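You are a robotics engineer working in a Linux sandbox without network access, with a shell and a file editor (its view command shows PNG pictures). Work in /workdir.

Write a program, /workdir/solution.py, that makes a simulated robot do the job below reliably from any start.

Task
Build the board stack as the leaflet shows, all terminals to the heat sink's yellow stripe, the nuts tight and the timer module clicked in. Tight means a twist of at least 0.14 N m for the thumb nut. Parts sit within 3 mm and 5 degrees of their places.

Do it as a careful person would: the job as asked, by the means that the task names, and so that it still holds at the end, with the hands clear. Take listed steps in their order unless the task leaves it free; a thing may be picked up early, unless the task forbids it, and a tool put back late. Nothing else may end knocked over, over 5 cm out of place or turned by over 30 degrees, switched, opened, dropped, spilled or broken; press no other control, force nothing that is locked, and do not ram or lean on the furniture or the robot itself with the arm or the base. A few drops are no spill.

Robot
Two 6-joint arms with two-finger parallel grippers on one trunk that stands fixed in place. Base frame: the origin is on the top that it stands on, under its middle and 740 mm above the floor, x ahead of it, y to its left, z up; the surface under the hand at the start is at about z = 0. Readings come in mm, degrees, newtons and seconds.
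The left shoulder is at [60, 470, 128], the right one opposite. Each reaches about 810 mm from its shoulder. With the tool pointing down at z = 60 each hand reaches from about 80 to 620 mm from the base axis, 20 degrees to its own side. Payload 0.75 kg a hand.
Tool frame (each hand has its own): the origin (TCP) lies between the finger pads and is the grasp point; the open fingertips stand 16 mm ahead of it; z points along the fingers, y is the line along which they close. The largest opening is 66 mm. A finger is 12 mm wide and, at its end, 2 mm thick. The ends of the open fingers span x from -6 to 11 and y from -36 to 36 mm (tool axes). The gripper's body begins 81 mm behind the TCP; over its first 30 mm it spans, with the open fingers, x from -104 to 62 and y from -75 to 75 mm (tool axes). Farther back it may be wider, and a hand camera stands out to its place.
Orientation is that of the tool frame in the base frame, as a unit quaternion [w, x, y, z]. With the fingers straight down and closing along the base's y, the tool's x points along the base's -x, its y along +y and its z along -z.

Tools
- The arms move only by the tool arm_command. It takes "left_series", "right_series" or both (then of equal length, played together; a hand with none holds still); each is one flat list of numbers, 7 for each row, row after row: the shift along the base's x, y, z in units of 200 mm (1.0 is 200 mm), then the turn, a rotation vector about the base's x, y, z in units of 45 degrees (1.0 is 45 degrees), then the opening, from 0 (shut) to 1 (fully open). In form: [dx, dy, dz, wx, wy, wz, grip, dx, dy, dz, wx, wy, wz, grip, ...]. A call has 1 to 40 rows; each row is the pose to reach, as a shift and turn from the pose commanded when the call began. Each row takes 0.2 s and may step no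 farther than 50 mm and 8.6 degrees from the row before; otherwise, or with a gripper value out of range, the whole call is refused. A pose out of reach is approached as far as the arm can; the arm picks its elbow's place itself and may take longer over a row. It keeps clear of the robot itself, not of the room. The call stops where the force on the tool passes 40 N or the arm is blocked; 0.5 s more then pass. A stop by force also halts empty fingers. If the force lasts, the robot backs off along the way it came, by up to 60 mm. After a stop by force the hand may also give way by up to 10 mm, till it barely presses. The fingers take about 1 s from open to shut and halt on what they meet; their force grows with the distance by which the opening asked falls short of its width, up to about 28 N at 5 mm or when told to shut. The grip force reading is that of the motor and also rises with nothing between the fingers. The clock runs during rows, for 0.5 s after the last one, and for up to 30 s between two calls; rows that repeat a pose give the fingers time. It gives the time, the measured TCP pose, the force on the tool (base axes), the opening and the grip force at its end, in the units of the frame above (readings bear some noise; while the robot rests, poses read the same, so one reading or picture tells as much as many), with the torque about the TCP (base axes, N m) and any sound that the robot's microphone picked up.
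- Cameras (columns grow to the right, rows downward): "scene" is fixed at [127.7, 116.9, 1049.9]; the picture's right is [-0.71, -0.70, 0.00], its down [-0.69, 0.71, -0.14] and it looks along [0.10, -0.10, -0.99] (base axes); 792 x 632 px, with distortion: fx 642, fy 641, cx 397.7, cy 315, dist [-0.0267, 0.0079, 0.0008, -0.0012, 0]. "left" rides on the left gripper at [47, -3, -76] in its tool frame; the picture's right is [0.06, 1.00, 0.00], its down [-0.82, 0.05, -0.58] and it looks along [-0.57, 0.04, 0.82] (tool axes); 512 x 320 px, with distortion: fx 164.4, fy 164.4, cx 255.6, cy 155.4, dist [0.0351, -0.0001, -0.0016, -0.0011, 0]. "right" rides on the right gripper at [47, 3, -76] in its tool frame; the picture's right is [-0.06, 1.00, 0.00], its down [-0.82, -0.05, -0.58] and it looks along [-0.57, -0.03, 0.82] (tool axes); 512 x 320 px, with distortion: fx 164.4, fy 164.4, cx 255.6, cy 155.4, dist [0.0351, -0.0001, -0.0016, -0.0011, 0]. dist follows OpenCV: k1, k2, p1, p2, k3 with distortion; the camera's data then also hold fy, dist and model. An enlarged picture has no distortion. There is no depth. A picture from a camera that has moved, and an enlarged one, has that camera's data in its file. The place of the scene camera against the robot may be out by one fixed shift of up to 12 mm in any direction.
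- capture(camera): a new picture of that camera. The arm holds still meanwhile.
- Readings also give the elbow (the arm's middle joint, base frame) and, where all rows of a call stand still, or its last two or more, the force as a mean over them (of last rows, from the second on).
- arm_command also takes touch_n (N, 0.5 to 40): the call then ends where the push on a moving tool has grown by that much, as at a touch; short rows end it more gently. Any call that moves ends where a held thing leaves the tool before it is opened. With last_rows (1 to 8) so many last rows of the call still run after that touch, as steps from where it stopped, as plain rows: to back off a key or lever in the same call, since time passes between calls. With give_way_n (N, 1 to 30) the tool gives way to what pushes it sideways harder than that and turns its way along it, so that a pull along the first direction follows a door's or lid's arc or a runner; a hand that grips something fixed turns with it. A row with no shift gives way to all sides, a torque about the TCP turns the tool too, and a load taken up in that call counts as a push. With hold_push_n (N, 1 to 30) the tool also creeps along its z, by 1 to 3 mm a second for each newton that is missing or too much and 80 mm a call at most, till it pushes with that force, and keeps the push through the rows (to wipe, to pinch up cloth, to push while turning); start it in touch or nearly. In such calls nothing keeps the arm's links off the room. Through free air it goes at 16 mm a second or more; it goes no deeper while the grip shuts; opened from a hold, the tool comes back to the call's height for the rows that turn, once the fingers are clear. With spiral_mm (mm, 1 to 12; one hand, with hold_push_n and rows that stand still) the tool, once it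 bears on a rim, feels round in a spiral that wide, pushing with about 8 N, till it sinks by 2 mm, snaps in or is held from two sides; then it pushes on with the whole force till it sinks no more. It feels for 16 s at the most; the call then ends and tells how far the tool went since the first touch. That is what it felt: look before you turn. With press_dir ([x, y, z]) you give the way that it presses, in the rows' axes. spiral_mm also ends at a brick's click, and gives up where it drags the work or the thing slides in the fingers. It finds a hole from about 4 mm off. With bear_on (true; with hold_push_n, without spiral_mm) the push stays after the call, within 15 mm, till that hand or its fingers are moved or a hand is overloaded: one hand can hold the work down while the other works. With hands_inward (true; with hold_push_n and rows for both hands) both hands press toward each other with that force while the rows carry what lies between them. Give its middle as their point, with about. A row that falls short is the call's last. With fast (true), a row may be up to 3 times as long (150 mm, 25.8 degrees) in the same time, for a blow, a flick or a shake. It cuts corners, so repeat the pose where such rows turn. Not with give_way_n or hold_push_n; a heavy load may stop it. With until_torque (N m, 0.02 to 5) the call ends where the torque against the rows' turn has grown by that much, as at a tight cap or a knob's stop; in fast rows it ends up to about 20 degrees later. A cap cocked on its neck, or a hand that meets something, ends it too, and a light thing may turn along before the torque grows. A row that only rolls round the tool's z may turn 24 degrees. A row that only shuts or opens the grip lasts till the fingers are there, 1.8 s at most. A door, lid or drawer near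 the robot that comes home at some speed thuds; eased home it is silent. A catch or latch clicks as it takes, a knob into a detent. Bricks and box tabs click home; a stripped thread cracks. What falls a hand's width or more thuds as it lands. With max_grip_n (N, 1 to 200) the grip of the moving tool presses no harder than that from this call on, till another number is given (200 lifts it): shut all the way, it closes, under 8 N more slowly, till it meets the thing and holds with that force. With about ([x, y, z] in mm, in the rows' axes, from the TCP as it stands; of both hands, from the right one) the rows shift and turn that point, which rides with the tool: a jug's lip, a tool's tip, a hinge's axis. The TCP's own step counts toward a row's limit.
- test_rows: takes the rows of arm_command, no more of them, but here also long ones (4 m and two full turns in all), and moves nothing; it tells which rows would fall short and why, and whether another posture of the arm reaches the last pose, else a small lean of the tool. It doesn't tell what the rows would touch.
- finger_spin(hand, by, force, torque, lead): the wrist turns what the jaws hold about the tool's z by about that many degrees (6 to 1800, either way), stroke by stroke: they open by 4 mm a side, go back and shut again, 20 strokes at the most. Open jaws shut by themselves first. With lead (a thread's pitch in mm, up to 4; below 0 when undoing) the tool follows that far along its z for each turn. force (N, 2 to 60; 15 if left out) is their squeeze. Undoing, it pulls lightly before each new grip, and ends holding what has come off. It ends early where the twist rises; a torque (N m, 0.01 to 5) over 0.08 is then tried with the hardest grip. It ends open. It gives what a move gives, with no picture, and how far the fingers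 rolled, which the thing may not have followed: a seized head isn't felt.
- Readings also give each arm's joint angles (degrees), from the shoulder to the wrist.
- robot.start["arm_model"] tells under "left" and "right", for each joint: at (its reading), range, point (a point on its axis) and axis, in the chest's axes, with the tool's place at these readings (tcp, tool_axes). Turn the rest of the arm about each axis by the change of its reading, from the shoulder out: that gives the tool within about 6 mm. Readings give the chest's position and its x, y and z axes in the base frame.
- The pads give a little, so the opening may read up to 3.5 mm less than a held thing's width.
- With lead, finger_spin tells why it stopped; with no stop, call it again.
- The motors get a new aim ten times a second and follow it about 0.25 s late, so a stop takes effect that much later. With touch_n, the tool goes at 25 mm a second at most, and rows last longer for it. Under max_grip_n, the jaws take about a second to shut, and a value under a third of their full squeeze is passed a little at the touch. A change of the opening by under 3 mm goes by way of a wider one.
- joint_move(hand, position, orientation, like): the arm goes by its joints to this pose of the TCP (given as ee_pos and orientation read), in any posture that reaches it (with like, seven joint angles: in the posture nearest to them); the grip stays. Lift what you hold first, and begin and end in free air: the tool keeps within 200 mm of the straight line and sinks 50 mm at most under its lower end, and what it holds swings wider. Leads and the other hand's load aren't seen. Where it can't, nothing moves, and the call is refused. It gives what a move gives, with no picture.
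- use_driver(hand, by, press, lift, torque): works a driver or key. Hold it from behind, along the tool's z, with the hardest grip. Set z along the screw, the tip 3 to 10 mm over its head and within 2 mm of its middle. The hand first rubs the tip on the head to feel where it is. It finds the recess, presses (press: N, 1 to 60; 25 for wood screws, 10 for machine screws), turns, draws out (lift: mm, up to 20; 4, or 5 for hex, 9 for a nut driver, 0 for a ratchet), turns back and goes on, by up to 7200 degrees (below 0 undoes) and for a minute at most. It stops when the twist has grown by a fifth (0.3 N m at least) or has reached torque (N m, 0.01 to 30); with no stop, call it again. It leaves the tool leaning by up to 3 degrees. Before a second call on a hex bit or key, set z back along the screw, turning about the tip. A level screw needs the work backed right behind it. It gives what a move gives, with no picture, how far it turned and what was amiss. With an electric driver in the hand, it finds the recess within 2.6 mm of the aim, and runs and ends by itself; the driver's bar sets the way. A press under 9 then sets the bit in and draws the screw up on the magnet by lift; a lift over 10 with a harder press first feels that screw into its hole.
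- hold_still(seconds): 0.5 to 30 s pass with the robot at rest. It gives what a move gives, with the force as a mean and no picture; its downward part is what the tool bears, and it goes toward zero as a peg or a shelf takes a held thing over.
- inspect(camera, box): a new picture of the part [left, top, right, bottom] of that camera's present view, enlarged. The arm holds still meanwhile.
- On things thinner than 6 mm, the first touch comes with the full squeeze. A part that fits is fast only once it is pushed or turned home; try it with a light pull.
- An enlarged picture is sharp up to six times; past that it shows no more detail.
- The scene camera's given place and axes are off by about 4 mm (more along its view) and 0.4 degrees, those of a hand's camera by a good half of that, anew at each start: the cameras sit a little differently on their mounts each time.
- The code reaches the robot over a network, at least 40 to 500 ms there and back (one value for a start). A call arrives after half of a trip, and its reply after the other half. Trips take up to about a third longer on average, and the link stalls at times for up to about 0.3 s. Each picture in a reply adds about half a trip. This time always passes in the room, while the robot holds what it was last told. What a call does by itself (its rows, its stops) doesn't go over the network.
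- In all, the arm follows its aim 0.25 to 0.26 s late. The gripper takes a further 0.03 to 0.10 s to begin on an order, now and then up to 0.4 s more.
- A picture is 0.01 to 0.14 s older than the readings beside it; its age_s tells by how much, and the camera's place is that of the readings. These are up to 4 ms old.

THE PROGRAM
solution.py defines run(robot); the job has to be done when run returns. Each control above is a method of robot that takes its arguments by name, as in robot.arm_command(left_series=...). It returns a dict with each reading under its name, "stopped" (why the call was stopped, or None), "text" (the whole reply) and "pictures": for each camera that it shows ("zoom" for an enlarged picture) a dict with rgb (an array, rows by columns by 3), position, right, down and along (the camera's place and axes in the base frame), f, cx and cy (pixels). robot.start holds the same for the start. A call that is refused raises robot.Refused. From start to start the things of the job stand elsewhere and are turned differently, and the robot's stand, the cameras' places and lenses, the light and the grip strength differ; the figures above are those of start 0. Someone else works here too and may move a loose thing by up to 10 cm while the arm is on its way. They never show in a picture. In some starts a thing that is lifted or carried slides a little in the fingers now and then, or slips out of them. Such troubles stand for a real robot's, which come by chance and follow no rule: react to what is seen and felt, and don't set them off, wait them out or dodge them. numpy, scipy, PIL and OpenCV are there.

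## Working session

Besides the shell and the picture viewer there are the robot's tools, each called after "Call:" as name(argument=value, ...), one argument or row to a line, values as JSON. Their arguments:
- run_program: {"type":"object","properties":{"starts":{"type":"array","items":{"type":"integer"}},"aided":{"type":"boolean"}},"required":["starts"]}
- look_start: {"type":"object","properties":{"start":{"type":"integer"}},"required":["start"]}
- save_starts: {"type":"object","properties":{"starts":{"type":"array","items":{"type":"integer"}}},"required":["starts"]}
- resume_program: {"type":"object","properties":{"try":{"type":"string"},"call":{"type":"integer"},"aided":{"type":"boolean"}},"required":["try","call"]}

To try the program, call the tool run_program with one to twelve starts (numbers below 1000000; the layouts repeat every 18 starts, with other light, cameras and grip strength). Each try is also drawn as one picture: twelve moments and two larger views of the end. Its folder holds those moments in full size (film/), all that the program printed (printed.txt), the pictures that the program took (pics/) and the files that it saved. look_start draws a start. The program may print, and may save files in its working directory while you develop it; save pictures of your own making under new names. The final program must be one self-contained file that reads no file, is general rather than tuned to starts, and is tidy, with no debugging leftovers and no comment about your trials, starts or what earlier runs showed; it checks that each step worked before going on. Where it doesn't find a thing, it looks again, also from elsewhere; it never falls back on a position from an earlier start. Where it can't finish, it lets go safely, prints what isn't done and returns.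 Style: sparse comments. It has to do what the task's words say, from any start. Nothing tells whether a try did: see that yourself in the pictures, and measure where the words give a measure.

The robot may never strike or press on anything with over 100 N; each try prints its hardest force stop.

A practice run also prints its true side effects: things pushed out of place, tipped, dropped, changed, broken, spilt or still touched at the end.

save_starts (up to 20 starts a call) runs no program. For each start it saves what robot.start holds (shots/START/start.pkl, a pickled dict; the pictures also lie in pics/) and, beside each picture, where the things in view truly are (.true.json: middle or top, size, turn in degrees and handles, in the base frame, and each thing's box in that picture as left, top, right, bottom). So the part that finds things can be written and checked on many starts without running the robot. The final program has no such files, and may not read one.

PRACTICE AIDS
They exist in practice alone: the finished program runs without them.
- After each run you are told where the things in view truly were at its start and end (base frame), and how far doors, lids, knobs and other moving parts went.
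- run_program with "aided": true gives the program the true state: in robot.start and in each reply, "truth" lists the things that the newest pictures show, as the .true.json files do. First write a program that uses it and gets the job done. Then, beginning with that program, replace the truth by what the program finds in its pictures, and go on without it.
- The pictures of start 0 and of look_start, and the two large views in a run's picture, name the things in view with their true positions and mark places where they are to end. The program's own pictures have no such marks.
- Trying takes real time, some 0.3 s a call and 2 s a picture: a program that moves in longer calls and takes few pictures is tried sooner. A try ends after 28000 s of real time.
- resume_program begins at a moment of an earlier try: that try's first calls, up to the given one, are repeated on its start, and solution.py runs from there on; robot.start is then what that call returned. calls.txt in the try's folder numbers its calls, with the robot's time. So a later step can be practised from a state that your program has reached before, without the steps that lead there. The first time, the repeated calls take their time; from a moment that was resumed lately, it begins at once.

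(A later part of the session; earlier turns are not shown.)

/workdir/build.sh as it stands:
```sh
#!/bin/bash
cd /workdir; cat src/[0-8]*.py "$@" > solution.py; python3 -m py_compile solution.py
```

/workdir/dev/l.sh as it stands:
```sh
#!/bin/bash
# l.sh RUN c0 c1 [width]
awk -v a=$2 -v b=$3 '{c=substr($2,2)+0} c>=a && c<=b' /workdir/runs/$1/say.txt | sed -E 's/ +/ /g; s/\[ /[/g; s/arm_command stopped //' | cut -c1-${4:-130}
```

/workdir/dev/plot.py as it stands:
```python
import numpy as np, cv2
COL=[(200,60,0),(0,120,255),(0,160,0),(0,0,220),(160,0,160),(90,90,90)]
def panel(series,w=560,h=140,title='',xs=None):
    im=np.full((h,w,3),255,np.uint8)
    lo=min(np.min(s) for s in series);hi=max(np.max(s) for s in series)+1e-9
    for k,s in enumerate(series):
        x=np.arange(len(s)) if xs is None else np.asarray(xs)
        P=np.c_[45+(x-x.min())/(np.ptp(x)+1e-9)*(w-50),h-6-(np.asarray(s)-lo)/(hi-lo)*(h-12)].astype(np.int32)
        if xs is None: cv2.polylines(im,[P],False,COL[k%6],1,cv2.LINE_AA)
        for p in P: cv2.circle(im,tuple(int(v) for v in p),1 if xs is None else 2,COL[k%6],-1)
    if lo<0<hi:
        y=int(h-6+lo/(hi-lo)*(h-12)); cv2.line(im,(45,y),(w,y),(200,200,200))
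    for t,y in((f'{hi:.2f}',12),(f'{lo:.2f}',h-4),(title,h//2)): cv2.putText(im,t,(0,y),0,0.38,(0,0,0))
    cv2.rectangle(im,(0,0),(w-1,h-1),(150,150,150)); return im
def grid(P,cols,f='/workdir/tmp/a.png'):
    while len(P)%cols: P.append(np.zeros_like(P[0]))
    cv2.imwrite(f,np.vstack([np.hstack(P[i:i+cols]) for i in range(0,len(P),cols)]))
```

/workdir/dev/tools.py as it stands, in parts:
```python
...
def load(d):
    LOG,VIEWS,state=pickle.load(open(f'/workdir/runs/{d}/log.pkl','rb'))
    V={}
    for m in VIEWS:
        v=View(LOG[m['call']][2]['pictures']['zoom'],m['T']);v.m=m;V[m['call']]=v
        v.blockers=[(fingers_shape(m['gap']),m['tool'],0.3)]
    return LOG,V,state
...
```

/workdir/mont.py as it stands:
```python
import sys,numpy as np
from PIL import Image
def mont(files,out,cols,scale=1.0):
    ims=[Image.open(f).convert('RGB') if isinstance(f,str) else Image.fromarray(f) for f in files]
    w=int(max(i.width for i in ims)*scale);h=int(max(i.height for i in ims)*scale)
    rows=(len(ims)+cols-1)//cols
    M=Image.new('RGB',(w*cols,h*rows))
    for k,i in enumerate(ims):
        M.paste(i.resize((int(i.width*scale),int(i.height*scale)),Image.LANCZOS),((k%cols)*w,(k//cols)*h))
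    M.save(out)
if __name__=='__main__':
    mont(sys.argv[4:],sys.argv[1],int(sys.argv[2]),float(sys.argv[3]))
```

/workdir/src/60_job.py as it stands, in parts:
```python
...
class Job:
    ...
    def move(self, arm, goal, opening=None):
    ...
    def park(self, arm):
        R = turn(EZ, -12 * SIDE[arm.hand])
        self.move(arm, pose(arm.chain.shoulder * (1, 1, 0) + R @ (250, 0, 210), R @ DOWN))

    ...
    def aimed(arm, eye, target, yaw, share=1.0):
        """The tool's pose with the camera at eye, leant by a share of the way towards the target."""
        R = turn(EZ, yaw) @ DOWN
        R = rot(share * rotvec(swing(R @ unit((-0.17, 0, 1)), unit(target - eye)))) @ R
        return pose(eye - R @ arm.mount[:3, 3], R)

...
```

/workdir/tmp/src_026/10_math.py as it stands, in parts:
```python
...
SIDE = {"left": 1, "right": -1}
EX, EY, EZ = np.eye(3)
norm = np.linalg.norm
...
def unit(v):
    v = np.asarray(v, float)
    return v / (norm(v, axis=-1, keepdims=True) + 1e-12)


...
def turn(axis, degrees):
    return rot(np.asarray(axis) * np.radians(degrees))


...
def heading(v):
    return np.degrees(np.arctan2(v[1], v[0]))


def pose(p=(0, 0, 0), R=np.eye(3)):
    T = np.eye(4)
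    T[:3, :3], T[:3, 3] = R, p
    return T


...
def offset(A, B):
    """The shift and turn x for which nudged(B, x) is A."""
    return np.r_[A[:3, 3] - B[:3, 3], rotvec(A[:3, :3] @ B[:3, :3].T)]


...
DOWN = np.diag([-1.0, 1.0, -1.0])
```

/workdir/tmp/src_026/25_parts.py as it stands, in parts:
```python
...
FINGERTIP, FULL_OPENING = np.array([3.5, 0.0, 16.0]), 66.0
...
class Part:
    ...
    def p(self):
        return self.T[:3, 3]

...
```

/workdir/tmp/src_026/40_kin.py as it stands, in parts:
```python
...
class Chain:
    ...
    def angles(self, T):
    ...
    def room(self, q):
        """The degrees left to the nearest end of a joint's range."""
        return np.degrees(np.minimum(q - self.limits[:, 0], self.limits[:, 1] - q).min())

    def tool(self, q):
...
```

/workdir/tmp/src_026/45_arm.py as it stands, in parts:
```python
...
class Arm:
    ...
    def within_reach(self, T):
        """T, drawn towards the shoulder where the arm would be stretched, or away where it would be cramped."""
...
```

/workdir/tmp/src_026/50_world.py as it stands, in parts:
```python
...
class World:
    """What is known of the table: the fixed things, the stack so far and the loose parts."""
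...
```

View /workdir/runs/026_start35/film.png

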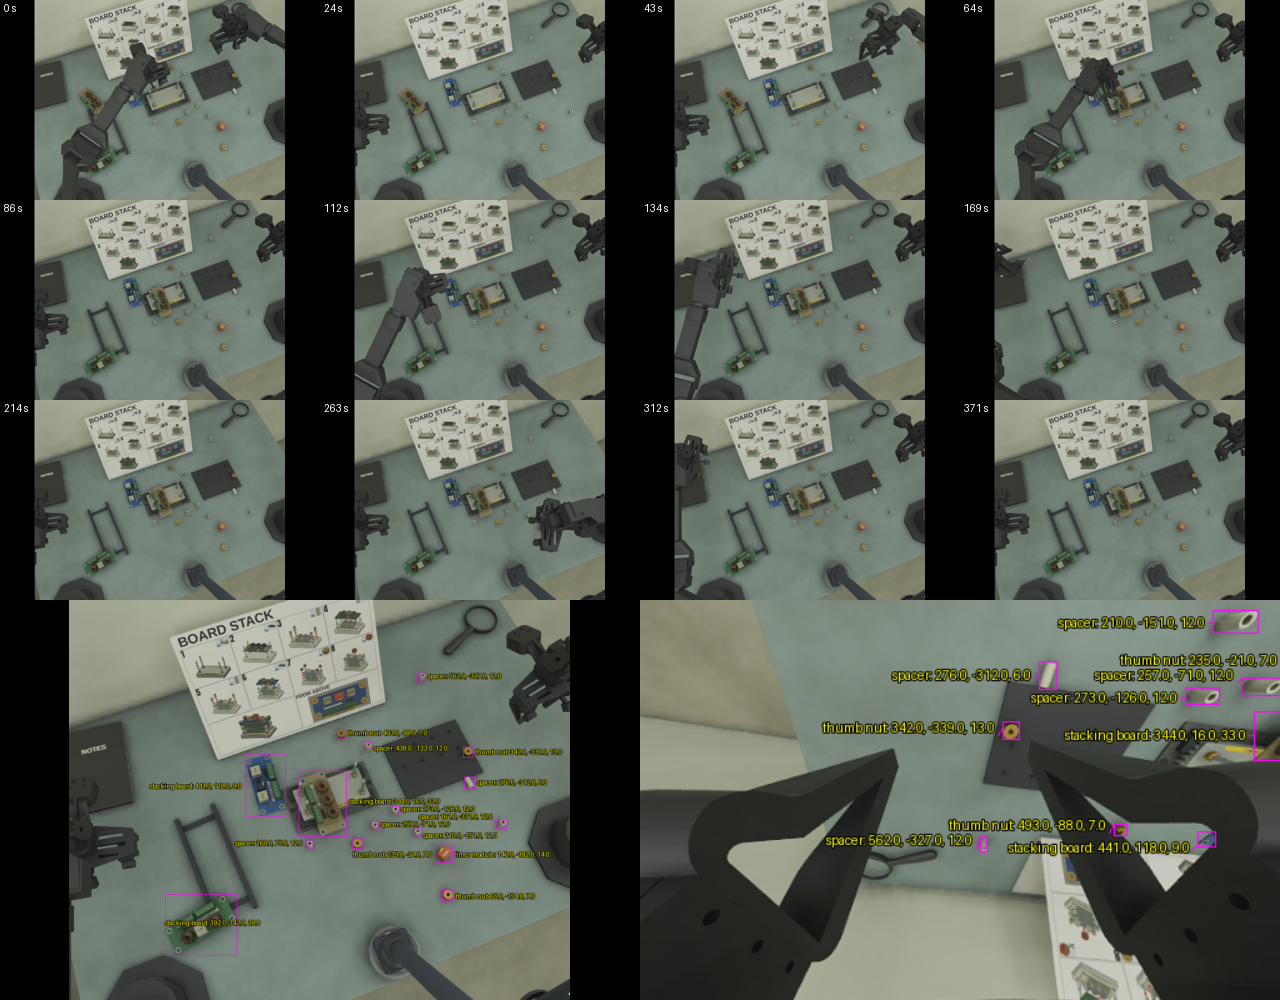

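```bash
cd /workdir; dev/l.sh 026_start28 368 450 200 | grep -v -E "sweep|glide|settle"
```

```text
 714.9 c370 STOPPED in row 5 (left hand): the torque grew by the amount asked; the commanded pose is now the measured one
 727.0 c381 twist 0.21 [-0.13, 0.18, 0.1, 0.06, 0.1, 0.18, 0.19, 0.24, 0.23, 0.24, 0.25] 28.30 18.60
 728.1 c382 grip 26.60 -> 26.50 0.10
 729.4 c384 confirmed [0.2 1.01 0.91 0.24 0.08 0. ] 0.99/104 1.00/105
 729.4 c384 DONE 12 thumb nut
 729.4 c384 STEP 13 thumb nut (63, 22, 93.60000000000001)
 729.4 c384 plan thumb nut [162. -290. 9.] right 1.11 leans 0 0 [379. -76. 109.]
 732.9 c385 move left [305. 418. 210.] [0.79 0.5 2.88 -0.12 -0.14 0.46]
 735.0 c386 move right [164. -287. 79.] [1.67 -0.82 -1.7 0.1 -0.04 -0.3 ]
 735.0 c387 saw thu[162. -289.]
 735.0 c387 fit_part thumb nut 0.91 95 [162.2 -289.5 6.5] yaw -0.0 tilt 0.4 TRUTH thumb nut [163.0, -290.0, 7.0] yaw -125.0 tilt 0
 735.0 c387 examined [162.2 -289.5 6.5] yaw -0.0 tilt 0.4 TRUTH thumb nut [163.0, -290.0, 7.0] yaw -125.0 tilt 0
 735.0 c387 plan thumb nut [162. -290. 6.] right 1.11 leans 0 0 [379. -76. 109.]
 737.1 c388 move right [164. -287. 48.] [-0.29 -1.55 -2.54 0.04 -0.1 -0.06]
 739.6 c390 saw thu[162. -290.]
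 739.6 c390 examined [162.4 -289.3 6.1] yaw -0.0 tilt 0.3 1.00/104 TRUTH thumb nut [163.0, -290.0, 7.0] yaw -125.0 tilt 0
 742.6 c392 grip 0.00 -> 18.80 28.00
 749.3 c394 move right [379. -76. 158.] [0.42 -2.02 1.26 -0.13 -0.36 -0.11]
 749.3 c395 held [1.39 -0.09 14.11] tilt 0.37 z 145.16 1.00/95 1.00/95 1.00/95 1.00/95 0.99/95
 749.3 c396 pinpoint [-1.16 -0.45 -0. 0. 0. 0. ]
 749.3 c396 TROUBLE Trouble('the thumb nut sits askew in the fingers') 
 757.4 c399 move right [499. -487. 51.] [0.22 -0.59 -0.72 0.18 -0.3 -0.07]
 757.4 c400 held [1.39 -0.09 14.11] tilt 0.38 z 35.82 1.00/95 1.00/95 1.00/95 1.00/95 0.98/94
 763.4 c403 grip 32.80 -> 32.90 0.10
 769.8 c405 move right [379. -76. 144.] [0.4 -0.95 0.11 0.41 0.12 0.27]
 772.5 c407 move right [379. -76. 174.] [1.2 -1.68 0.07 -0.11 -0.09 -0.05]
 777.4 c409 move right [379. -76. 174.] [-0.83 -0.61 -2.09 -0.17 0.26 0.05]
 777.4 c410 plan thumb nut [500. -489. 5.] right 0.42 leans 0 0 [379. -76. 109.]
 780.6 c411 move right [498. -487. 75.] [1.55 -1.85 2.5 -0.3 -0.44 0.16]
 780.6 c412 saw thu[500. -489.]
 780.6 c412 examined [500.2 -488.2 5.9] yaw 77.7 tilt 0.3 0.21/22 0.26/27 0.44/46 0.88/91 TRUTH thumb nut [502.0, -488.0, 7.0] yaw -48.0 tilt 0
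 780.6 c412 plan thumb nut [500. -488. 6.] right 0.39 leans 0 0 [379. -76. 109.]
 782.3 c413 move right [498. -486. 48.] [0.88 -1.2 0.29 0.09 -0.24 -0.22]
 784.9 c415 saw thu[500. -488.]
 784.9 c415 examined [500. -488.3 5.5] yaw 77.7 tilt 0.3 0.98/102 TRUTH thumb nut [502.0, -488.0, 7.0] yaw -48.0 tilt 0
 788.1 c417 grip 0.00 -> 18.80 27.90
 793.9 c419 move right [379. -76. 158.] [-0.21 -0.12 -0.45 0.27 -0.05 0.02]
 793.9 c420 held [2.68 -0.08 14.8 ] tilt 0.42 z 142.39 1.00/95 1.00/95 1.00/95 0.99/94 0.99/94
 793.9 c421 pinpoint [-1.48 -0.01 -0. 0. 0. 0. ]
 793.9 c421 TROUBLE Trouble('the thumb nut sits askew in the fingers') 
 800.9 c424 move right [130. -106. 52.] [-0.75 1.54 -0.46 0.17 0.23 -0.49]
 800.9 c425 held [2.62 -0.04 14.97] tilt 0.42 z 35.82 1.00/95 0.99/94 1.00/95 1.00/95 0.99/93
 807.2 c428 grip 32.80 -> 32.90 0.10
 814.9 c430 move right [379. -76. 144.] [2.01 0.3 2.17 0.51 -0.72 -0.05]
 817.6 c432 move right [379. -76. 174.] [-0.42 -0.48 0.37 0.13 0.32 0.05]
 822.5 c434 move right [379. -76. 174.] [1.26 -0.59 -0.21 -0.13 -0.19 -0.08]
 822.5 c435 plan thumb nut [453. -49. 9.] right 6.95 leans 0 0 [379. -76. 109.]
 824.5 c436 move right [439. -61. 79.] [1.07 -0.48 1.29 0.48 -0.23 0.14]
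 824.5 c437 saw thu[452. -49.]
 824.5 c437 fit_part thumb nut 0.83 85 [452.3 -48.7 7.6] yaw -0.0 tilt 0.2 TRUTH thumb nut [453.0, -48.0, 7.0] yaw -118.0 tilt 0
 824.5 c437 examined [452.3 -48.7 7.6] yaw -0.0 tilt 0.2 0.21/22 0.28/29 0.42/44 TRUTH thumb nut [453.0, -48.0, 7.0] yaw -118.0 tilt 0
 824.5 c437 plan thumb nut [452. -49. 8.] right 6.56 leans 0 0 [379. -76. 109.]
 826.5 c438 move right [450. -49. 50.] [0.57 -2.15 -0.35 0.06 -0.14 0.07]
 829.0 c440 saw thu[452. -49.]
 829.0 c440 examined [451.9 -48.9 7. ] yaw -0.0 tilt 0.2 0.97/101 TRUTH thumb nut [453.0, -48.0, 7.0] yaw -118.0 tilt 0
 832.3 c442 grip 0.00 -> 18.50 28.40
 835.9 c444 move right [379. -76. 158.] [3.48 -1.95 -4.02 -0.5 0.28 -0.23]
 835.9 c445 held [2.56 -0.1 14.24] tilt 0.34 z 139.50 1.00/93 1.00/93 1.00/93 1.00/93 1.00/94
 835.9 c446 pinpoint [-1.5 -0.35 -0. 0. 0. 0. ]
 835.9 c446 TROUBLE Trouble('the thumb nut sits askew in the fingers') 
 842.5 c449 move right [178. -74. 51.] [0.32 0.27 -1.21 0.26 0.3 0.01]
 842.5 c450 held [2.73 -0.1 14.01] tilt 0.24 z 35.85 0.99/92 0.99/92 0.98/92 0.97/90 0.98/92
```

```bash
cd /workdir; dev/l.sh 026_start23 88 100 260 | grep -v -E "sweep|glide"; echo; dev/l.sh 026_start23 226 245 260 | grep -v -E "sweep";echo; dev/l.sh 026_start23 300 335 260 | grep -v -E "sweep|saw"
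```

```text
 170.8 c88 move left [304. 418. 210.] [-1.15 0.56 4.88 0.01 -0.62 -0.01]
 173.3 c89 move right [150. -354. 83.] [0.59 1.21 -0.39 0.22 -0.31 -0.03]
 173.3 c90 saw spa[148. -363.]
 173.3 c90 fit_part spacer 0.97 67 [148.3 -362.6 11.6] yaw -0.0 tilt 0.6 TRUTH spacer [147.0, -358.0, 12.0] yaw -112.0 tilt 0
 173.3 c90 examined [148.3 -362.6 11.6] yaw -0.0 tilt 0.6 TRUTH spacer [147.0, -358.0, 12.0] yaw -112.0 tilt 0
 173.3 c90 plan spacer [148. -363. 12.] right 2.93 leans 9 10 [331. -30. 61.]
 176.0 c91 move right [148. -358. 53.] [-1. 1.14 -0.2 -0.13 -0.05 -0.18]
 178.8 c92 settle [-0.5 1.3 0. 0.4 -0.4 0. ] elbow 139
 178.8 c93 saw spa[148. -363.]
 178.8 c93 examined [148.3 -362.3 11.6] yaw -0.1 tilt 0.3 1.00/80 TRUTH spacer [147.0, -358.0, 12.0] yaw -112.0 tilt 0
 181.4 c94 STOPPED short ["row 4 (row 4: the arm would meet the robot's body; short by 6.0 mm and 0.0 degrees)"]
 182.6 c95 STOPPED short ["row 1 (row 1: the arm would meet the robot's body; short by 6.0 mm and 2.0 degrees)"]
 182.6 c95 TROUBLE Trouble('the arm was stopped on its way') 
 186.0 c97 grip 39.90 -> 40.10 0.00
 187.6 c98 plan spacer [275. -182. 14.] right 0.48 leans 10 10 [329. -25. 61.]
 189.9 c99 move right [274. -186. 84.] [-0.76 -0.18 -4.57 -0.73 0.68 0.17]
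 189.9 c100 saw spa[272. -177.]
 189.9 c100 fit_part spacer 0.99 80 [272.3 -178.6 17.6] yaw 0.0 tilt 0.1 TRUTH spacer [272.0, -175.0, 18.0] yaw -130.0 tilt 0
 189.9 c100 examined [272.3 -178.6 17.6] yaw 0.0 tilt 0.1 TRUTH spacer [272.0, -175.0, 18.0] yaw -130.0 tilt 0
 189.9 c100 plan spacer [272. -179. 18.] right 0.82 leans 10 10 [329. -25. 61.]

 483.4 c226 glide [-0.5 -1.1 -4.9 -0.5 0.5 -0. ] F [-0.3, -0.1, -3.3] gap 23.00
 483.4 c227 confirmed [-0.09 -0.01 0.15 0.18 -0.14 0. ] 0.90/64
 485.6 c229 sink 0.90 77 off [0.09 -0.47 -0.12 -0.06 0.28 0.03] res [-0.52 0.27 0.18 0.02 -0.22 -0.02]
 485.6 c229 DONE 8 spacer
 485.6 c229 STEP 9 spacer (63, -22, 72.4)
 485.6 c229 plan spacer [148. -362. 12.] right 2.88 leans 9 10 [289. -30. 87.]
 489.3 c230 move right [157. -360. 81.] [1.05 2.96 -1.09 0.83 -0.29 0.22]
 489.3 c231 saw spa[148. -362.]
 489.3 c231 examined [147.7 -361.9 11.2] yaw -0.1 tilt 0.3 0.96/70 TRUTH spacer [147.0, -358.0, 12.0] yaw -112.0 tilt 0
 489.3 c231 plan spacer [148. -362. 11.] right 2.69 leans 9 10 [289. -30. 87.]
 491.6 c232 STOPPED short ["row 2 (row 2: the arm would meet the robot's body; short by 17.0 mm and 1.0 degrees)"]
 491.6 c232 TROUBLE Trouble('the arm was stopped on its way') 
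 495.0 c234 grip 39.60 -> 39.50 0.00
 496.4 c235 glide [-1. -1.8 -1. -0.6 0.4 -0.4] F [0.4, 1.2, -3.8] gap 39.50
 496.4 c235 plan spacer [148. -362. 11.] right 3.18 leans 19 20 [284. -27. 87.]
 499.7 c236 move right [145. -352. 80.] [-2.3 0.53 -0.41 2.21 0.48 -0.53]
 499.7 c237 saw spa[148. -362.]
 499.7 c237 examined [148. -361.8 11.1] yaw -0.1 tilt 0.3 0.95/78 TRUTH spacer [147.0, -358.0, 12.0] yaw -112.0 tilt 0
 499.7 c237 plan spacer [148. -362. 11.] right 2.27 leans 19 20 [284. -27. 87.]
 502.0 c238 STOPPED short ["row 2 (row 2: the arm would meet the robot's body; short by 4.0 mm and 1.0 degrees)"]
 502.0 c238 TROUBLE Trouble('the arm was stopped on its way') 
 505.3 c240 grip 39.50 -> 39.50 0.10
 506.7 c241 glide [-0.4 -2.3 0.6 -0.3 -0.1 -0. ] F [0.2, 0.8, -4.1] gap 39.50
 509.5 c242 move right [305. -418. 210.] [1.6 -4.37 -2.01 0.09 -1.21 0.3 ]
 509.5 c243 SCENE
 509.5 c243 saw blu[252. 260.] tim[343. -340.] thu[463. -226.] thu[182. -245.] thu[200. -168.] thu[188. -93.] spa[148. -362.]
 513.8 c244 move left [325. 133. 283.] [-0.19 2.09 -2.32 0.17 0.22 0.2 ]
 513.8 c245 saw thu[187. -92.] thu[196. -164.]

 621.2 c300 move left [304. 418. 210.] [-0.72 1.16 0.6 0.01 0.07 0.18]
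 626.3 c301 move right [-52. -329. 299.] [0.03 -3.55 -1.19 -0.44 0.83 0.4 ]
 629.9 c303 STOPPED short ['row 7 (row 7: joint 6 at its end (1 is at the shoulder); short by 10.0 mm and 2.0 degrees)']
 632.2 c304 move right [295. -444. 299.] [2.74 -0.78 -0.05 0.69 0.26 -0.25]
 635.1 c306 move right [465. -444. 299.] [0.05 -0.81 -2.98 0.43 0.66 -0.31]
 637.7 c308 move right [514. -444. 268.] [2.17 -1.03 -1.92 0.89 0.7 -0.04]
 643.3 c310 move right [-21. -502. 299.] [4.11 2.89 0.58 -1.43 -0.15 -0.43]
 647.3 c312 move right [305. -418. 210.] [4.89 -0.34 2.93 0.84 -1.71 -0.51]
 649.6 c313 move left [543. 519. 280.] [-0.1 0.32 -2.71 -0.09 0.25 0.13]
 652.8 c315 move left [304. 418. 210.] [1.17 -0.58 5.24 -0.1 -1.07 -0.04]
 652.8 c316 SCENE
 652.8 c316 plan spacer [148. -362. 11.] right 3.20 leans 19 20 [286. -27. 87.]
 659.7 c317 move right [159. -362. 80.] [3.66 0.76 0.46 0.27 -0.03 -0.31]
 659.7 c318 examined [147.8 -362.2 10.9] yaw -0.0 tilt 0.3 0.99/81 TRUTH spacer [147.0, -358.0, 12.0] yaw -112.0 tilt 0
 659.7 c318 plan spacer [148. -362. 11.] right 2.20 leans 20 20 [286. -27. 87.]
 662.6 c319 STOPPED short ["row 1 (row 1: the arm would meet the robot's body; short by 4.0 mm and 1.0 degrees)"]
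 662.6 c319 TROUBLE Trouble('the arm was stopped on its way') 
 665.8 c321 grip 39.40 -> 39.60 0.00
 667.2 c322 glide [-3.1 -1.4 -1.8 -0.3 0.6 -0.4] F [1.0, 1.8, -3.9] gap 39.60
 671.4 c323 move right [305. -418. 210.] [-3.1 -2.38 -4.59 0.57 -1.28 -0.27]
 673.5 c324 move left [426. 245. 271.] [-1.15 1.54 -2.13 0.55 -0.19 -0.03]
 673.5 c325 plan spacer [148. -362. 11.] right 14.18 leans 30 30 [292. -30. 84.]
 677.4 c326 move left [304. 418. 210.] [-1.38 2.18 4.11 -0.41 -0.68 0.3 ]
 679.4 c327 STOPPED in row 6 (right hand): the arm was blocked (arm near the robot's body); the commanded pose is now the measured one
 679.4 c327 TROUBLE Trouble('the arm was stopped on its way') 
 682.5 c329 grip 66.00 -> 65.50 0.10
 683.9 c330 glide [1.8 -0.6 5.9 0.1 -1.2 0. ] F [0.3, -1.2, -2.6] gap 65.50
 686.5 c331 move right [405. -197. 261.] [1.97 -0.54 3.65 -0.34 -0.57 -0.31]
 686.5 c332 plan spacer [148. -362. 11.] right 14.42 leans 30 30 [292. -30. 84.]
 690.9 c333 STOPPED short ["row 8 (row 8: the arm would meet the robot's body; short by 7.0 mm and 1.0 degrees)"]
 690.9 c333 TROUBLE Trouble('the arm was stopped on its way') 
 694.1 c335 grip 66.00 -> 65.50 0.00
```

```bash
cd /workdir; dev/l.sh 026_start22 49 58 260 ; echo; dev/l.sh 026_start22 194 204 260; echo; dev/l.sh 026_start21 0 10 260; echo; dev/l.sh 026_start31 134 215 200 | grep -v -E "settle|glide|saw"
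```

```text
 94.8 c50 sink 0.93 237 off [-0.55 0.49 0.12 0.09 -0.1 0.14] res [0.32 -0.05 -0.21 -0.08 0.06 -0.12]
 94.8 c50 DONE 0 tan board
 94.8 c50 STEP 1 spacer (-63, 22, 46.2)
 94.8 c50 plan spacer [136. 72. 14.] left 0.07 leans 0 0 [232. 56. 61.]
 97.1 c51 STOPPED in row 5 (left hand): the force on the tool passed its limit at 42 N (the readings are from after the stop); the commanded pose is now the measured one
 97.1 c51 TROUBLE Trouble('the arm was stopped on its way') 
 99.6 c53 grip 66.00 -> 66.20 0.00
 100.6 c54 glide [-0.4 -0.5 -3.7 0.3 0. -0.4] F [-0.3, -0.7, -3.0] gap 66.20
 100.6 c54 plan spacer [97. 11. 14.] left 1.81 leans 10 10 [232. 58. 61.]
 103.7 c55 move left [101. 9. 84.] [-0.26 0.61 -1.38 -0.18 -0.11 -0.11]
 103.7 c56 saw spa[96. 9.]
 103.7 c56 fit_part spacer 0.95 77 [96.4 9.6 11.5] yaw -0.0 tilt 0.1 TRUTH spacer [94.0, 5.0, 12.0] yaw 41.0 tilt 0
 103.7 c56 examined [96.4 9.6 11.5] yaw -0.0 tilt 0.1 TRUTH spacer [94.0, 5.0, 12.0] yaw 41.0 tilt 0
 103.7 c56 plan spacer [96. 10. 11.] left 1.44 leans 9 10 [232. 58. 61.]
 105.5 c57 move left [96. 10. 54.] [-0.37 0.63 -2.44 0.09 -0.21 -0.37]
 108.0 c58 settle [0.3 0.5 -2.4 -0.1 -0.4 -0.4] elbow 69

 314.0 c194 confirmed [-0.06 -0.05 0.41 0.25 -0.23 0. ] 0.82/59
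 315.4 c196 DONE 6 spacer
 315.4 c196 STEP 7 spacer (-63, -22, 72.4)
 315.4 c196 plan spacer [207. -418. 14.] right 2.76 leans 10 10 [186. 54. 87.]
 318.6 c197 move right [212. -410. 83.] [1.53 1.44 2.23 0.38 -0.12 0.04]
 318.6 c198 saw spa[206. -417.]
 318.6 c198 fit_part spacer 0.94 67 [206.4 -417.2 11.6] yaw -0.0 tilt 0.6 TRUTH spacer [205.0, -422.0, 12.0] yaw -4.0 tilt 0
 318.6 c198 examined [206.4 -417.2 11.6] yaw -0.0 tilt 0.6 TRUTH spacer [205.0, -422.0, 12.0] yaw -4.0 tilt 0
 318.6 c198 plan spacer [206. -417. 12.] right 2.60 leans 9 10 [186. 54. 87.]
 320.4 c199 STOPPED short ["row 3 (row 3: the arm would meet the robot's body; short by 4.0 mm and 0.0 degrees)"]
 320.4 c199 TROUBLE Trouble('the arm was stopped on its way') 
 323.4 c201 grip 40.00 -> 40.20 0.00
 324.4 c202 glide [-2.2 -0.4 -2.9 -0.4 0.4 -0.1] F [0.5, 0.6, -4.5] gap 40.20
 324.4 c202 plan spacer [293. -47. 14.] left 0.81 leans 10 10 [189. 58. 88.]
 326.5 c203 move right [304. -418. 210.] [-3.82 -2.58 -3. 0.47 1.03 -0.29]
 329.4 c204 move left [291. -43. 84.] [-0.54 0.01 -5.06 -0.24 -0.31 0.09]

 0.0 c1 fingers left True [-0.64 4.53 0.81]
 3.0 c2 move right [305. -418. 210.] [2.06 1.32 -1.1 -0.32 -0.26 -0.07]
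 4.4 c3 BEND [-56.4 56.01 8.28 -0. 118.19 -56.29]
 6.5 c4 STOPPED in row 5 (left hand): the arm was blocked; the commanded pose is now the measured one
 6.5 c4 TROUBLE Trouble('the arm was stopped on its way') 
 9.7 c6 BEND [-68.28 42.32 30.49 -5.91 109.19 -68.18]
 10.9 c7 move left [201. 65. 226.] [1.26 -1.2 0.1 0.18 -0.05 -0.24]
 12.0 c9 sink 0.98 369 off [14.28 2.67 -3.75 1.44 -1.1 -2.82] res [-0.05 0.05 -0.03 -0.01 -0.01 0.01]
 16.0 c10 move left [120. 13. 166.] [-0.11 -0.39 -0.38 0.17 0.1 -0.08]

 219.6 c134 sink 0.90 191 off [-0.3 0.29 0.55 -0.32 0.3 0.05] res [-0.33 -0.53 -0.82 0.23 -0.23 -0.04]
 219.6 c134 DONE 4 spacer
 219.6 c134 STEP 5 green board (0, 0, 60.400000000000006)
 219.6 c134 plan green board [52. 328. 9.] left 58.91 leans 10 10 [259. -21. 80.]
 222.7 c135 move right [305. -418. 210.] [0.42 0.5 0.04 0.25 0.04 -0. ]
 225.2 c136 move left [54. 317. 104.] [-0.63 -0.28 0.61 -0.21 -0.04 0.32]
 225.2 c137 fit_part green board 0.95 250 [50.2 303. 14.8] yaw -69.4 tilt 0.3 TRUTH stacking board [48.0, 310.0, 23.0] yaw -70.0 tilt 0
 225.2 c137 examined [50.2 303. 14.8] yaw -69.4 tilt 0.3 TRUTH stacking board [48.0, 310.0, 23.0] yaw -70.0 tilt 0
 225.2 c137 plan green board [50. 303. 15.] left 2.71 leans 0 0 [259. -20. 80.]
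 228.0 c138 move left [49. 300. 62.] [0.35 0.18 -0.77 0.16 0.24 0.14]
 230.6 c140 examined [50.6 303. 14.7] yaw -69.4 tilt 0.2 0.95/194 TRUTH stacking board [48.0, 310.0, 23.0] yaw -70.0 tilt 0
 235.1 c142 grip 0.00 -> 49.30 24.10
 241.1 c144 move left [259. -20. 148.] [0.41 0.76 3.48 -0.1 -0.33 0.02]
 241.1 c145 held [-2.78 1.88 20.36] tilt 32.65 z 131.26 0.26/44 0.37/69 0.31/50 0.36/68 0.29/42 
 241.1 c145 TROUBLE Trouble('the green board sits askew in the fingers') 
 250.4 c148 move left [51. 294. 63.] [6.17 -9.49 1.82 -3. -0.27 -1.94]
 265.4 c155 grip 64.10 -> 63.90 0.10
 269.4 c157 move left [259. -20. 144.] [-1.36 6.99 -0.47 1.58 -0.24 0.78]
 272.3 c159 move left [259. -20. 174.] [-1.98 7.2 -3.47 0.7 1.81 1.11]
 276.2 c161 move left [259. -20. 174.] [-1.55 4.32 -14.54 1.83 -1.54 0.66]
 276.2 c162 plan green board [48. 308. 13.] left 4.52 leans 1 0 [259. -20. 80.]
 279.8 c163 move left [47. 303. 108.] [-2.55 6.61 -0.67 1.02 0.81 0.96]
 279.8 c164 fit_part green board 0.89 232 [45.2 299.3 14.7] yaw -74.6 tilt 0.1 TRUTH stacking board [43.0, 306.0, 23.0] yaw -75.0 tilt 0
 279.8 c164 examined [45.2 299.3 14.7] yaw -74.6 tilt 0.1 0.19/48 0.21/51 0.18/46 0.25/61 0.21/48 0.27/65 0.29/60 0.24/58 0.29/51 0.25/61 0.25/36 0.25/56 0.29/60 0.29/57 0.31/73 0.50/111 0.32/71 0.35/
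 279.8 c164 plan green board [45. 299. 15.] left 1.58 leans 0 0 [259. -20. 80.]
 283.0 c165 move left [44. 296. 62.] [-1.97 6.33 -1.36 1.85 0.39 0.61]
 285.6 c167 examined [45.1 298.9 14.9] yaw -74.6 tilt 0.2 0.93/220 TRUTH stacking board [43.0, 306.0, 23.0] yaw -75.0 tilt 0
 300.1 c173 grip 0.00 -> 49.10 24.60
 305.8 c175 move left [259. -20. 148.] [-0.06 1.56 0.13 -0.03 -0.58 0.46]
 305.8 c176 TROUBLE Trouble('the green board does not sit right in the fingers') 0.33/61 0.34/67 0.37/63 0.34/66 0.34/55 0.38/65 0.34/65 0.34/50 0.32/67 0.33/39 0.40/83 0.28/33 0.39/80 0.46/92 0.37/78
 314.2 c179 move left [43. 298. 64.] [-0.66 -0.87 1.58 -0.3 0.49 0.26]
 314.2 c180 held [-4.35 1.94 18.43] tilt 32.59 z 47.51 0.32/60 0.32/66 0.34/60 0.34/72 0.33/55 
 321.5 c183 grip 63.80 -> 63.70 0.10
 325.6 c185 move left [259. -20. 144.] [1.6 1.26 -0.8 0.39 -0.16 0.13]
 328.5 c187 move left [259. -20. 174.] [-3.19 1.71 0.07 0.27 0.71 0.25]
 332.4 c189 move left [259. -20. 174.] [1.61 1.45 -7.99 0.79 -0.66 0.04]
 332.4 c190 plan green board [44. 299. 14.] left 2.09 leans 0 0 [259. -20. 80.]
 335.5 c191 move left [43. 296. 109.] [-0.98 -0.93 2.62 -0.13 0.56 0.29]
 335.5 c192 examined [44. 298.5 14.7] yaw -74.6 tilt 0.3 0.42/84 0.35/74 0.30/64 0.91/215 TRUTH stacking board [41.0, 305.0, 23.0] yaw -75.0 tilt 0
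 335.5 c192 plan green board [44. 299. 15.] left 1.13 leans 0 0 [259. -20. 80.]
 337.9 c193 move left [43. 295. 62.] [-0.47 0.33 -0.22 0.19 0.04 0.27]
 340.5 c195 examined [44.1 298.6 14.7] yaw -74.6 tilt 0.1 0.93/194 TRUTH stacking board [41.0, 305.0, 23.0] yaw -75.0 tilt 0
 344.7 c197 grip 0.00 -> 49.50 24.90
 350.7 c199 move left [259. -20. 148.] [2.2 0.65 2.22 0.07 -0.49 0.11]
 350.7 c200 held [-3.37 1.9 19.09] tilt 32.65 z 131.49 0.34/57 0.34/66 0.33/55 0.33/64 0.31/47 
 350.7 c200 TROUBLE Trouble('the green board sits askew in the fingers') 
 359.9 c203 move left [44. 291. 63.] [5.96 -8.29 0.71 -2.75 -0.23 -2.33]
 374.5 c210 grip 64.30 -> 64.10 0.00
 378.6 c212 move left [259. -20. 144.] [0.42 7.39 -1.65 1.74 -0.24 0.95]
 381.5 c214 move left [259. -20. 174.] [-2.79 7.11 -3.31 0.87 2.13 1.01]
```

```bash
cd /workdir; cat dev/rows.py; dev/l.sh 026_start31 138 156 200; dev/l.sh 026_start31 296 345 200 | grep -v -E "settle|saw" | head -50;  python3 dev/rows.py 026_start22 50 52 51
```

```text
import pickle,sys,numpy as np
np.set_printoptions(precision=1,suppress=True,linewidth=200)
LOG,_,_=pickle.load(open(f'/workdir/runs/{sys.argv[1]}/log.pkl','rb'))
for i in range(int(sys.argv[2]),int(sys.argv[3])+1):
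    n,k,r=LOG[i]
    if n=='arm_command':
        h='left' if 'left_series' in k else 'right';R=np.array(k[h+'_series']).reshape(-1,7)*[200,200,200,45,45,45,66]
        print(i,len(R),R[-1],'|',r[h+'_ee_pos'],'F',r[h+'_ft_force'],r[h+'_finger_gap'],np.array(r[h+'_joint angles'])[[0,1,3,4,5,6]])
        if str(i) in sys.argv[4:]: print(R)
 228.0 c138 move left [49. 300. 62.] [0.35 0.18 -0.77 0.16 0.24 0.14]
 230.6 c139 settle [-0.2 -0.1 0.2 -0.1 -0. 0.1] elbow 139
 230.6 c140 saw gre[50. 303.]
 230.6 c140 examined [50.6 303. 14.7] yaw -69.4 tilt 0.2 0.95/194 TRUTH stacking board [48.0, 310.0, 23.0] yaw -70.0 tilt 0
 233.1 c141 glide [-1.4 -0.1 0. 0. 0.1 -0.2] F [0.3, -0.2, 3.9] gap 66.20
 235.1 c142 grip 0.00 -> 49.30 24.10
 236.8 c143 glide [-2.3 0.1 1.8 -0.5 0.4 0.8] F [-1.5, -0.9, -10.8] gap 49.30
 241.1 c144 move left [259. -20. 148.] [0.41 0.76 3.48 -0.1 -0.33 0.02]
 241.1 c145 held [-2.78 1.88 20.36] tilt 32.65 z 131.26 0.26/44 0.37/69 0.31/50 0.36/68 0.29/42 
 241.1 c145 TROUBLE Trouble('the green board sits askew in the fingers') 
 245.3 c147 glide [0.1 -0.2 0.6 -0.2 -0.2 -0.1] F [-3.8, 8.3, -4.3] gap 49.30
 250.4 c148 move left [51. 294. 63.] [6.17 -9.49 1.82 -3. -0.27 -1.94]
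 262.2 c153 settle [2.3 -6.7 2. -1.8 -0.1 -0.8] elbow 123
 264.2 c154 glide [-2.6 4.2 -1.3 1.3 0.3 0.6] F [1.4, -2.2, 10.7] gap 50.10
 265.4 c155 grip 64.10 -> 63.90 0.10
 266.8 c156 glide [-1.7 4.5 -2.2 1.6 -0.1 0.9] F [1.3, 0.4, -3.5] gap 64.00
 524.6 c296 move left [40. 294. 62.] [-1.61 5.89 -1.26 1.43 0.43 0.82]
 527.2 c298 examined [41.5 297. 14.8] yaw -78.5 tilt 0.2 0.96/226 TRUTH stacking board [39.0, 304.0, 23.0] yaw -79.0 tilt 0
 529.5 c299 glide [-1.1 4.7 -1.9 1.3 0.1 0. ] F [0.2, -0.2, 2.1] gap 64.10
 541.6 c304 grip 0.00 -> 49.40 25.00
 543.2 c305 glide [-2.5 2. 1. 0.1 0.4 1.3] F [-3.1, -1.0, -8.8] gap 49.40
 547.0 c306 move left [259. -20. 148.] [0.08 4.89 1.62 0.39 -0.32 0.15]
 547.0 c307 held [-3.27 1.93 18.71] tilt 31.10 z 131.15 0.29/50 0.33/62 0.29/46 0.37/71 0.26/40 
 547.0 c307 TROUBLE Trouble('the green board sits askew in the fingers') 
 551.1 c309 glide [-0. 3.5 -5.8 0.9 0.1 0.1] F [-1.7, 5.5, -3.2] gap 49.40
 555.8 c310 move left [313. 483. 50.] [2.36 2.43 0.47 0.35 -0.41 -0.19]
 555.8 c311 held [-3.14 1.92 18.52] tilt 31.28 z 32.44 0.96/240 0.96/240 0.96/240 0.38/94 0.40/
 563.5 c314 glide [1.9 -0.3 -0.1 0.1 -0.4 0.1] F [1.8, 1.6, 8.1] gap 49.40
 564.7 c315 grip 63.40 -> 63.30 0.00
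 566.1 c316 glide [-1.1 0.3 -3.1 0. 0.3 0.1] F [0.4, -0.4, -3.2] gap 63.30
 569.4 c317 move left [259. -20. 144.] [-0.29 1.08 -0.37 0.06 -0. 0.11]
 572.2 c319 move left [259. -20. 174.] [-0.58 2.29 0.39 0.4 0.11 0.37]
 576.1 c321 move left [259. -20. 174.] [0.17 -0.03 -6.94 0.32 -0.04 0.18]
 578.9 c323 move left [333. 163. 284.] [0.02 -1.09 -1.62 0.26 -0.36 0.43]
 578.9 c324 plan green board [310. 488. 1.] left 1.02 leans 0 0 [259. -20. 80.]
 582.2 c325 move left [311. 485. 96.] [-0.43 1.39 1.6 0.39 -0.03 0.24]
 582.2 c326 examined [310.1 486.9 0.6] yaw -29.2 tilt 0.2 0.46/91 0.36/79 0.36/79 0.94/224 TRUTH stacking board [308.0, 494.0, 9.0] yaw -29.0 tilt 0
 582.2 c326 plan green board [310. 487. 1.] left 1.41 leans 10 10 [259. -18. 81.]
 584.2 c327 move left [310. 485. 48.] [0.54 1.99 0.8 0.54 0.15 0.1 ]
 586.8 c329 examined [310.3 486.9 0.7] yaw -29.2 tilt 0.6 0.96/185 TRUTH stacking board [308.0, 494.0, 9.0] yaw -29.0 tilt 0
 589.2 c330 glide [0.9 0.9 0.2 0. 0.1 0.2] F [0.3, 0.2, 3.8] gap 63.30
 591.1 c331 grip 0.00 -> 49.50 25.30
 592.9 c332 glide [-1.3 2. 0.5 0.4 0.4 0.5] F [1.1, 0.9, -4.8] gap 49.50
 598.0 c333 move left [259. -18. 149.] [-0.02 -0.49 3.36 -0.03 -0.54 0.37]
 598.0 c334 held [4.04 2.08 21.55] tilt 9.59 z 130.85 0.91/144 0.64/102 0.62/93 0.35/61 0.52/6
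 603.3 c336 glide [0.6 -0.3 2.2 -0.1 -0.2 0. ] F [-0.1, -1.3, 0.9] gap 49.50
 604.8 c337 STOPPED in row 3 (left hand): the force on the tool changed by as much as was asked; the commanded pose now lies on the row's line, as far along as the tool got
 604.8 c337 glide [0.1 0.8 26.3 -0.2 -0.1 0. ] F [-1.2, 4.7, -3.6] gap 49.50
 625.6 c339 grip 61.50 -> 61.70 0.00
 627.2 c340 glide [-0.8 6.1 -21.2 2.6 0.4 -0. ] F [-0.4, 0.0, -3.3] gap 61.70
 628.7 c341 move left [259. -18. 144.] [-2.7 5.33 -21.47 2.49 1.03 -0.27]
 628.7 c342 confirmed [0.79 -0.81 -0.45 -0.04 0.11 -0.09] 0.92/178
 630.7 c344 sink 0.98 89 off [-0.17 -0.03 0.1 0.41 0.35 -0.09] res [-0.54 0.62 -0.17 -0.37 -0.3 0.09]
 630.7 c344 DONE 5 green board
 630.7 c344 STEP 6 spacer (-63, 22, 72.4)
 630.7 c344 plan spacer [230. -294. 14.] right 2.80 leans 20 20 [281. 45. 87.]
 634.3 c345 move left [305. 418. 210.] [-0.7 5.89 -13.97 0.14 1.07 -0.51]
51 5 [-77.2  71.3 -78.3   1.1  -0.7 -13.6  66. ] | [135.1, 65.2, 92.8] F [-1.0, 0.9, -1.5] 65.9 [ 78.   13.4  98.9   3.3  65.9 -20.9]
[[ -9.8  14.3 -21.1   1.9   1.   -1.3  66. ]
 [-28.4  48.6 -15.3   1.7   0.6  -3.3  66. ]
 [-58.5  84.4 -28.5   1.   -0.2  -8.5  66. ]
 [-76.4  85.3 -70.8   2.1  -0.3 -12.8  66. ]
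 [-77.2  71.3 -78.3   1.1  -0.7 -13.6  66. ]]
```

```bash
cd /workdir; cat dev/show.py; ls runs/026_start31/film; python3 dev/show.py 0.5 3 026_start31 137 140 145 149 167 180
```

```text
import sys; sys.path.insert(0,'/workdir/dev')
from tools import *
KINDS = {k.name: k for k in (TAN, GREEN, BLUE, SPACER, NUT, TIMER)}
ims=[];scale=float(sys.argv[1]);cols=int(sys.argv[2])
for a in sys.argv[3:]:
    if '_' in a: LOG,V,st=load(a);continue
    k=int(a.rstrip('r'));F=[f for f in st['fits'] if f[0]==k];F=[max(F,key=lambda f:f[3])] if F and a[-1]!='r' else []
    if k in V: ims.append(draw(V[k],[(KINDS[f[1]].shape,f[2]) for f in F],1,f'{k} '+' '.join(f'{f[3]:.2f}' for f in F)))
    elif LOG[k][2].get('pictures'): ims.append(list(LOG[k][2]['pictures'].values())[0]['rgb'])
mont(ims,'/workdir/tmp/a.png',cols,scale)
00_0s.png
01_45s.png
02_92s.png
03_130s.png
04_209s.png
05_332s.png
06_513s.png
07_661s.png
08_818s.png
09_970s.png
10_1198s.png
11_1459s.png
```

View /workdir/tmp/a.png

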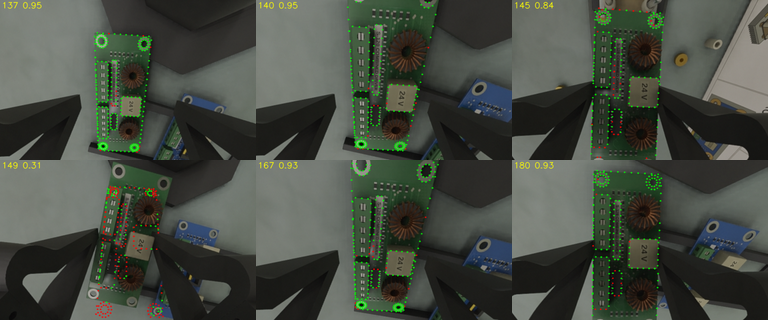

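```bash
cd /workdir; cat > dev/exp5.py <<'E'
def run(robot):
    job = Job(robot); rng = np.random.default_rng(1); out = []
    job.world = World(pose((300, 0, 0), turn(EZ, -90)), [a.chain.shoulder for a in job.arms]); job.world.leaflet = pose((480, 0, 0), turn(EY, 31))
    for arm in job.arms: job.park(arm)
    pics = []
    for n in range(1500):
        arm = job.arms[n % 2]; side = SIDE[arm.hand]
        trunk = n % 10 >= 7
        lean = rng.choice([0, 1]) * rng.uniform(0, 45)
        R = turn(turn(EZ, rng.uniform(0, 360)) @ EX, lean) @ turn(EZ, rng.uniform(0, 360)) @ DOWN
        z = rng.choice([20, 20, 50, 85, 150, 220])
        if trunk:
            d = turn(EZ, side * rng.uniform(-10, 130)) @ EX; c = np.array([0, 0, z]); a, b = c + 230 * d, c + 20 * d
        else:
            d = turn(EZ, -side * rng.uniform(-40, 130)) @ EX; c = arm.chain.shoulder * (1, 1, 0) + z * EZ; a, b = c + 330 * d, c + 70 * d
        A, B = pose(a, R), pose(b, R)
        q = arm.chain.angles(A)
        if arm.chain.room(q) < 5 or q[2] < 0.3: continue
        Ts = [arm.chain.tool(arm.q + k * (arm.chain.angles(pose((*a[:2], 230), R)) - arm.q)) for k in (0.25, 0.5, 0.75, 1)] + [pose(a + k * (b - a), R) for k in np.linspace(0, 1, 33)]
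        rows, last = [], np.zeros(6)
        for T in Ts:
            x = offset(T, arm.sent)
            if norm(x[3:] - last[3:]) > np.pi: x[3:] -= 2 * np.pi * unit(x[3:])
            rows.append(np.r_[x, 34]); last = x
        series = np.array(rows) / [*[200] * 3, *[np.pi / 4] * 3, FULL_OPENING]
        try: r = robot.test_rows(**{arm.hand + '_series': series.ravel().tolist()})['text']
        except robot.Refused as e: r = 'REFUSED ' + str(e)
        out.append((arm.hand, trunk, Ts, r))
    for arm, other in (job.arms, job.arms[::-1]):
        s = SIDE[arm.hand]; S = arm.chain.shoulder
        for az in (-90, -20):
            R = turn(EZ, az * s)
            job.move(arm, pose(S * (1, 1, 0) + R @ (190, 0, 150), R @ DOWN))
            for eye in ((330, 60 * s, 230), (150, 60 * s, 200)):
                eye = np.array(eye, float)
                T = job.aimed(other, eye, S * (1, 1, 0.5), heading(S - eye))
                try: job.move(other, other.within_reach(T))
                except Trouble as e: print(e)
                r = robot.capture(camera=other.hand); r2 = robot.inspect(camera=other.hand, box=[156, 40, 356, 165])
                pics.append((arm.hand, arm.q, r['pictures'][other.hand], r2['pictures']['zoom']))
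            job.park(other)
        job.park(arm)
    pickle.dump((out, pics, robot.start), open('probe.pkl', 'wb'))
    print(out[0][3][:1500])
E
./build.sh dev/hooks.py dev/exp5.py
```

```text
(no output)
```

Call:
run_program(
  starts=[17],
  aided=true,
)

```text
start 17: the program ran to its end; ended at 520 s after 1443 calls; force stops 0; side effects: none; picture: runs/027_start17/film.png
truly, at the start (base frame, mm): stacking board middle [466.0, 304.0, 12.0], turned -157.0 degrees; stacking board middle [192.0, 342.0, 20.0], turned 99.0 degrees; stacking board middle [441.0, 118.0, 9.0], turned -4.0 degrees; spacer middle [257.0, -71.0, 12.0], turned 56.0 degrees; spacer middle [269.0, 75.0, 12.0], turned -7.0 degrees; spacer middle [438.0, -133.0, 12.0], turned -8.0 degrees; spacer middle [161.0, -331.0, 12.0], turned -128.0 degrees; spacer middle [273.0, -126.0, 12.0], turned -23.0 degrees; spacer middle [562.0, -327.0, 12.0], turned 40.0 degrees; spacer middle [210.0, -151.0, 12.0], turned 82.0 degrees; spacer middle [276.0, -312.0, 6.0], turned 90.0 degrees; thumb nut middle [65.0, -154.0, 7.0], turned 17.0 degrees; thumb nut middle [235.0, -21.0, 7.0], turned 34.0 degrees; thumb nut middle [342.0, -339.0, 13.0], turned -149.0 degrees; thumb nut middle [493.0, -88.0, 7.0], turned -123.0 degrees; timer module middle [146.0, -182.0, 14.0], turned 116.0 degrees
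truly, at the end (base frame, mm): stacking board middle [466.0, 304.0, 12.0], turned -157.0 degrees; stacking board middle [192.0, 342.0, 20.0], turned 99.0 degrees; stacking board middle [441.0, 118.0, 9.0], turned -4.0 degrees; spacer middle [257.0, -71.0, 12.0], turned 56.0 degrees; spacer middle [269.0, 75.0, 12.0], turned -7.0 degrees; spacer middle [438.0, -133.0, 12.0], turned -8.0 degrees; spacer middle [161.0, -331.0, 12.0], turned -128.0 degrees; spacer middle [273.0, -126.0, 12.0], turned -23.0 degrees; spacer middle [562.0, -327.0, 12.0], turned 40.0 degrees; spacer middle [210.0, -151.0, 12.0], turned 82.0 degrees; spacer middle [276.0, -312.0, 6.0], turned 90.0 degrees; thumb nut middle [65.0, -154.0, 7.0], turned 17.0 degrees; thumb nut middle [235.0, -21.0, 7.0], turned 34.0 degrees; thumb nut middle [342.0, -339.0, 13.0], turned -149.0 degrees; thumb nut middle [493.0, -88.0, 7.0], turned -123.0 degrees; timer module middle [146.0, -182.0, 14.0], turned 116.0 degrees
left hand would fall short: row 31, 32, 33, 34, 35, 36, 37 (row 31: the arm would meet the robot's body; short by 10.0 mm and 0.0 degrees; no clear posture reaches the last pose from here)
```

```bash
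cd /workdir; cat > tmp/pr.py <<'E'
import sys,re; sys.path.insert(0,'dev')
from tools import *
import collections
out,pics,start=pickle.load(open('runs/027_start17/probe.pkl','rb'))
mont([p[3]['rgb'] for p in pics],'tmp/a.png',4,0.62)
C=collections.Counter(re.sub(r'[\d\., ]+',' ',o[3])[:110] for o in out)
for k,v in C.most_common(): print(v,k)
E
python3 tmp/pr.py
```

```text
541 right hand would fall short: row (row : the arm would meet the robot's body; short by mm and degrees; no clear
512 left hand would fall short: row (row : the arm would meet the robot's body; short by mm and degrees; no clear 
294 every row is in reach
22 left hand would fall short: row (row : joint at its end ( is at the shoulder); short by mm and degrees; no cle
18 right hand would fall short: row (row : joint at its end ( is at the shoulder); short by mm and degrees; no cl
6 right hand would fall short: row (row : joint at its end ( is at the shoulder); short by mm and degrees; anoth
4 left hand would fall short: row (row : the arm would meet the robot's body; short by mm and degrees; another p
3 right hand would fall short: row (row : the arm would meet the robot's body; short by mm and degrees; another 
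3 left hand would fall short: row (row : joint at its end ( is at the shoulder); short by mm and degrees; anothe
2 left hand would fall short: row (row : the arm can't take that pose from this posture; short by mm and degrees
2 right hand would fall short: row (row : the arm can't take that pose from this posture; short by mm and degree
```

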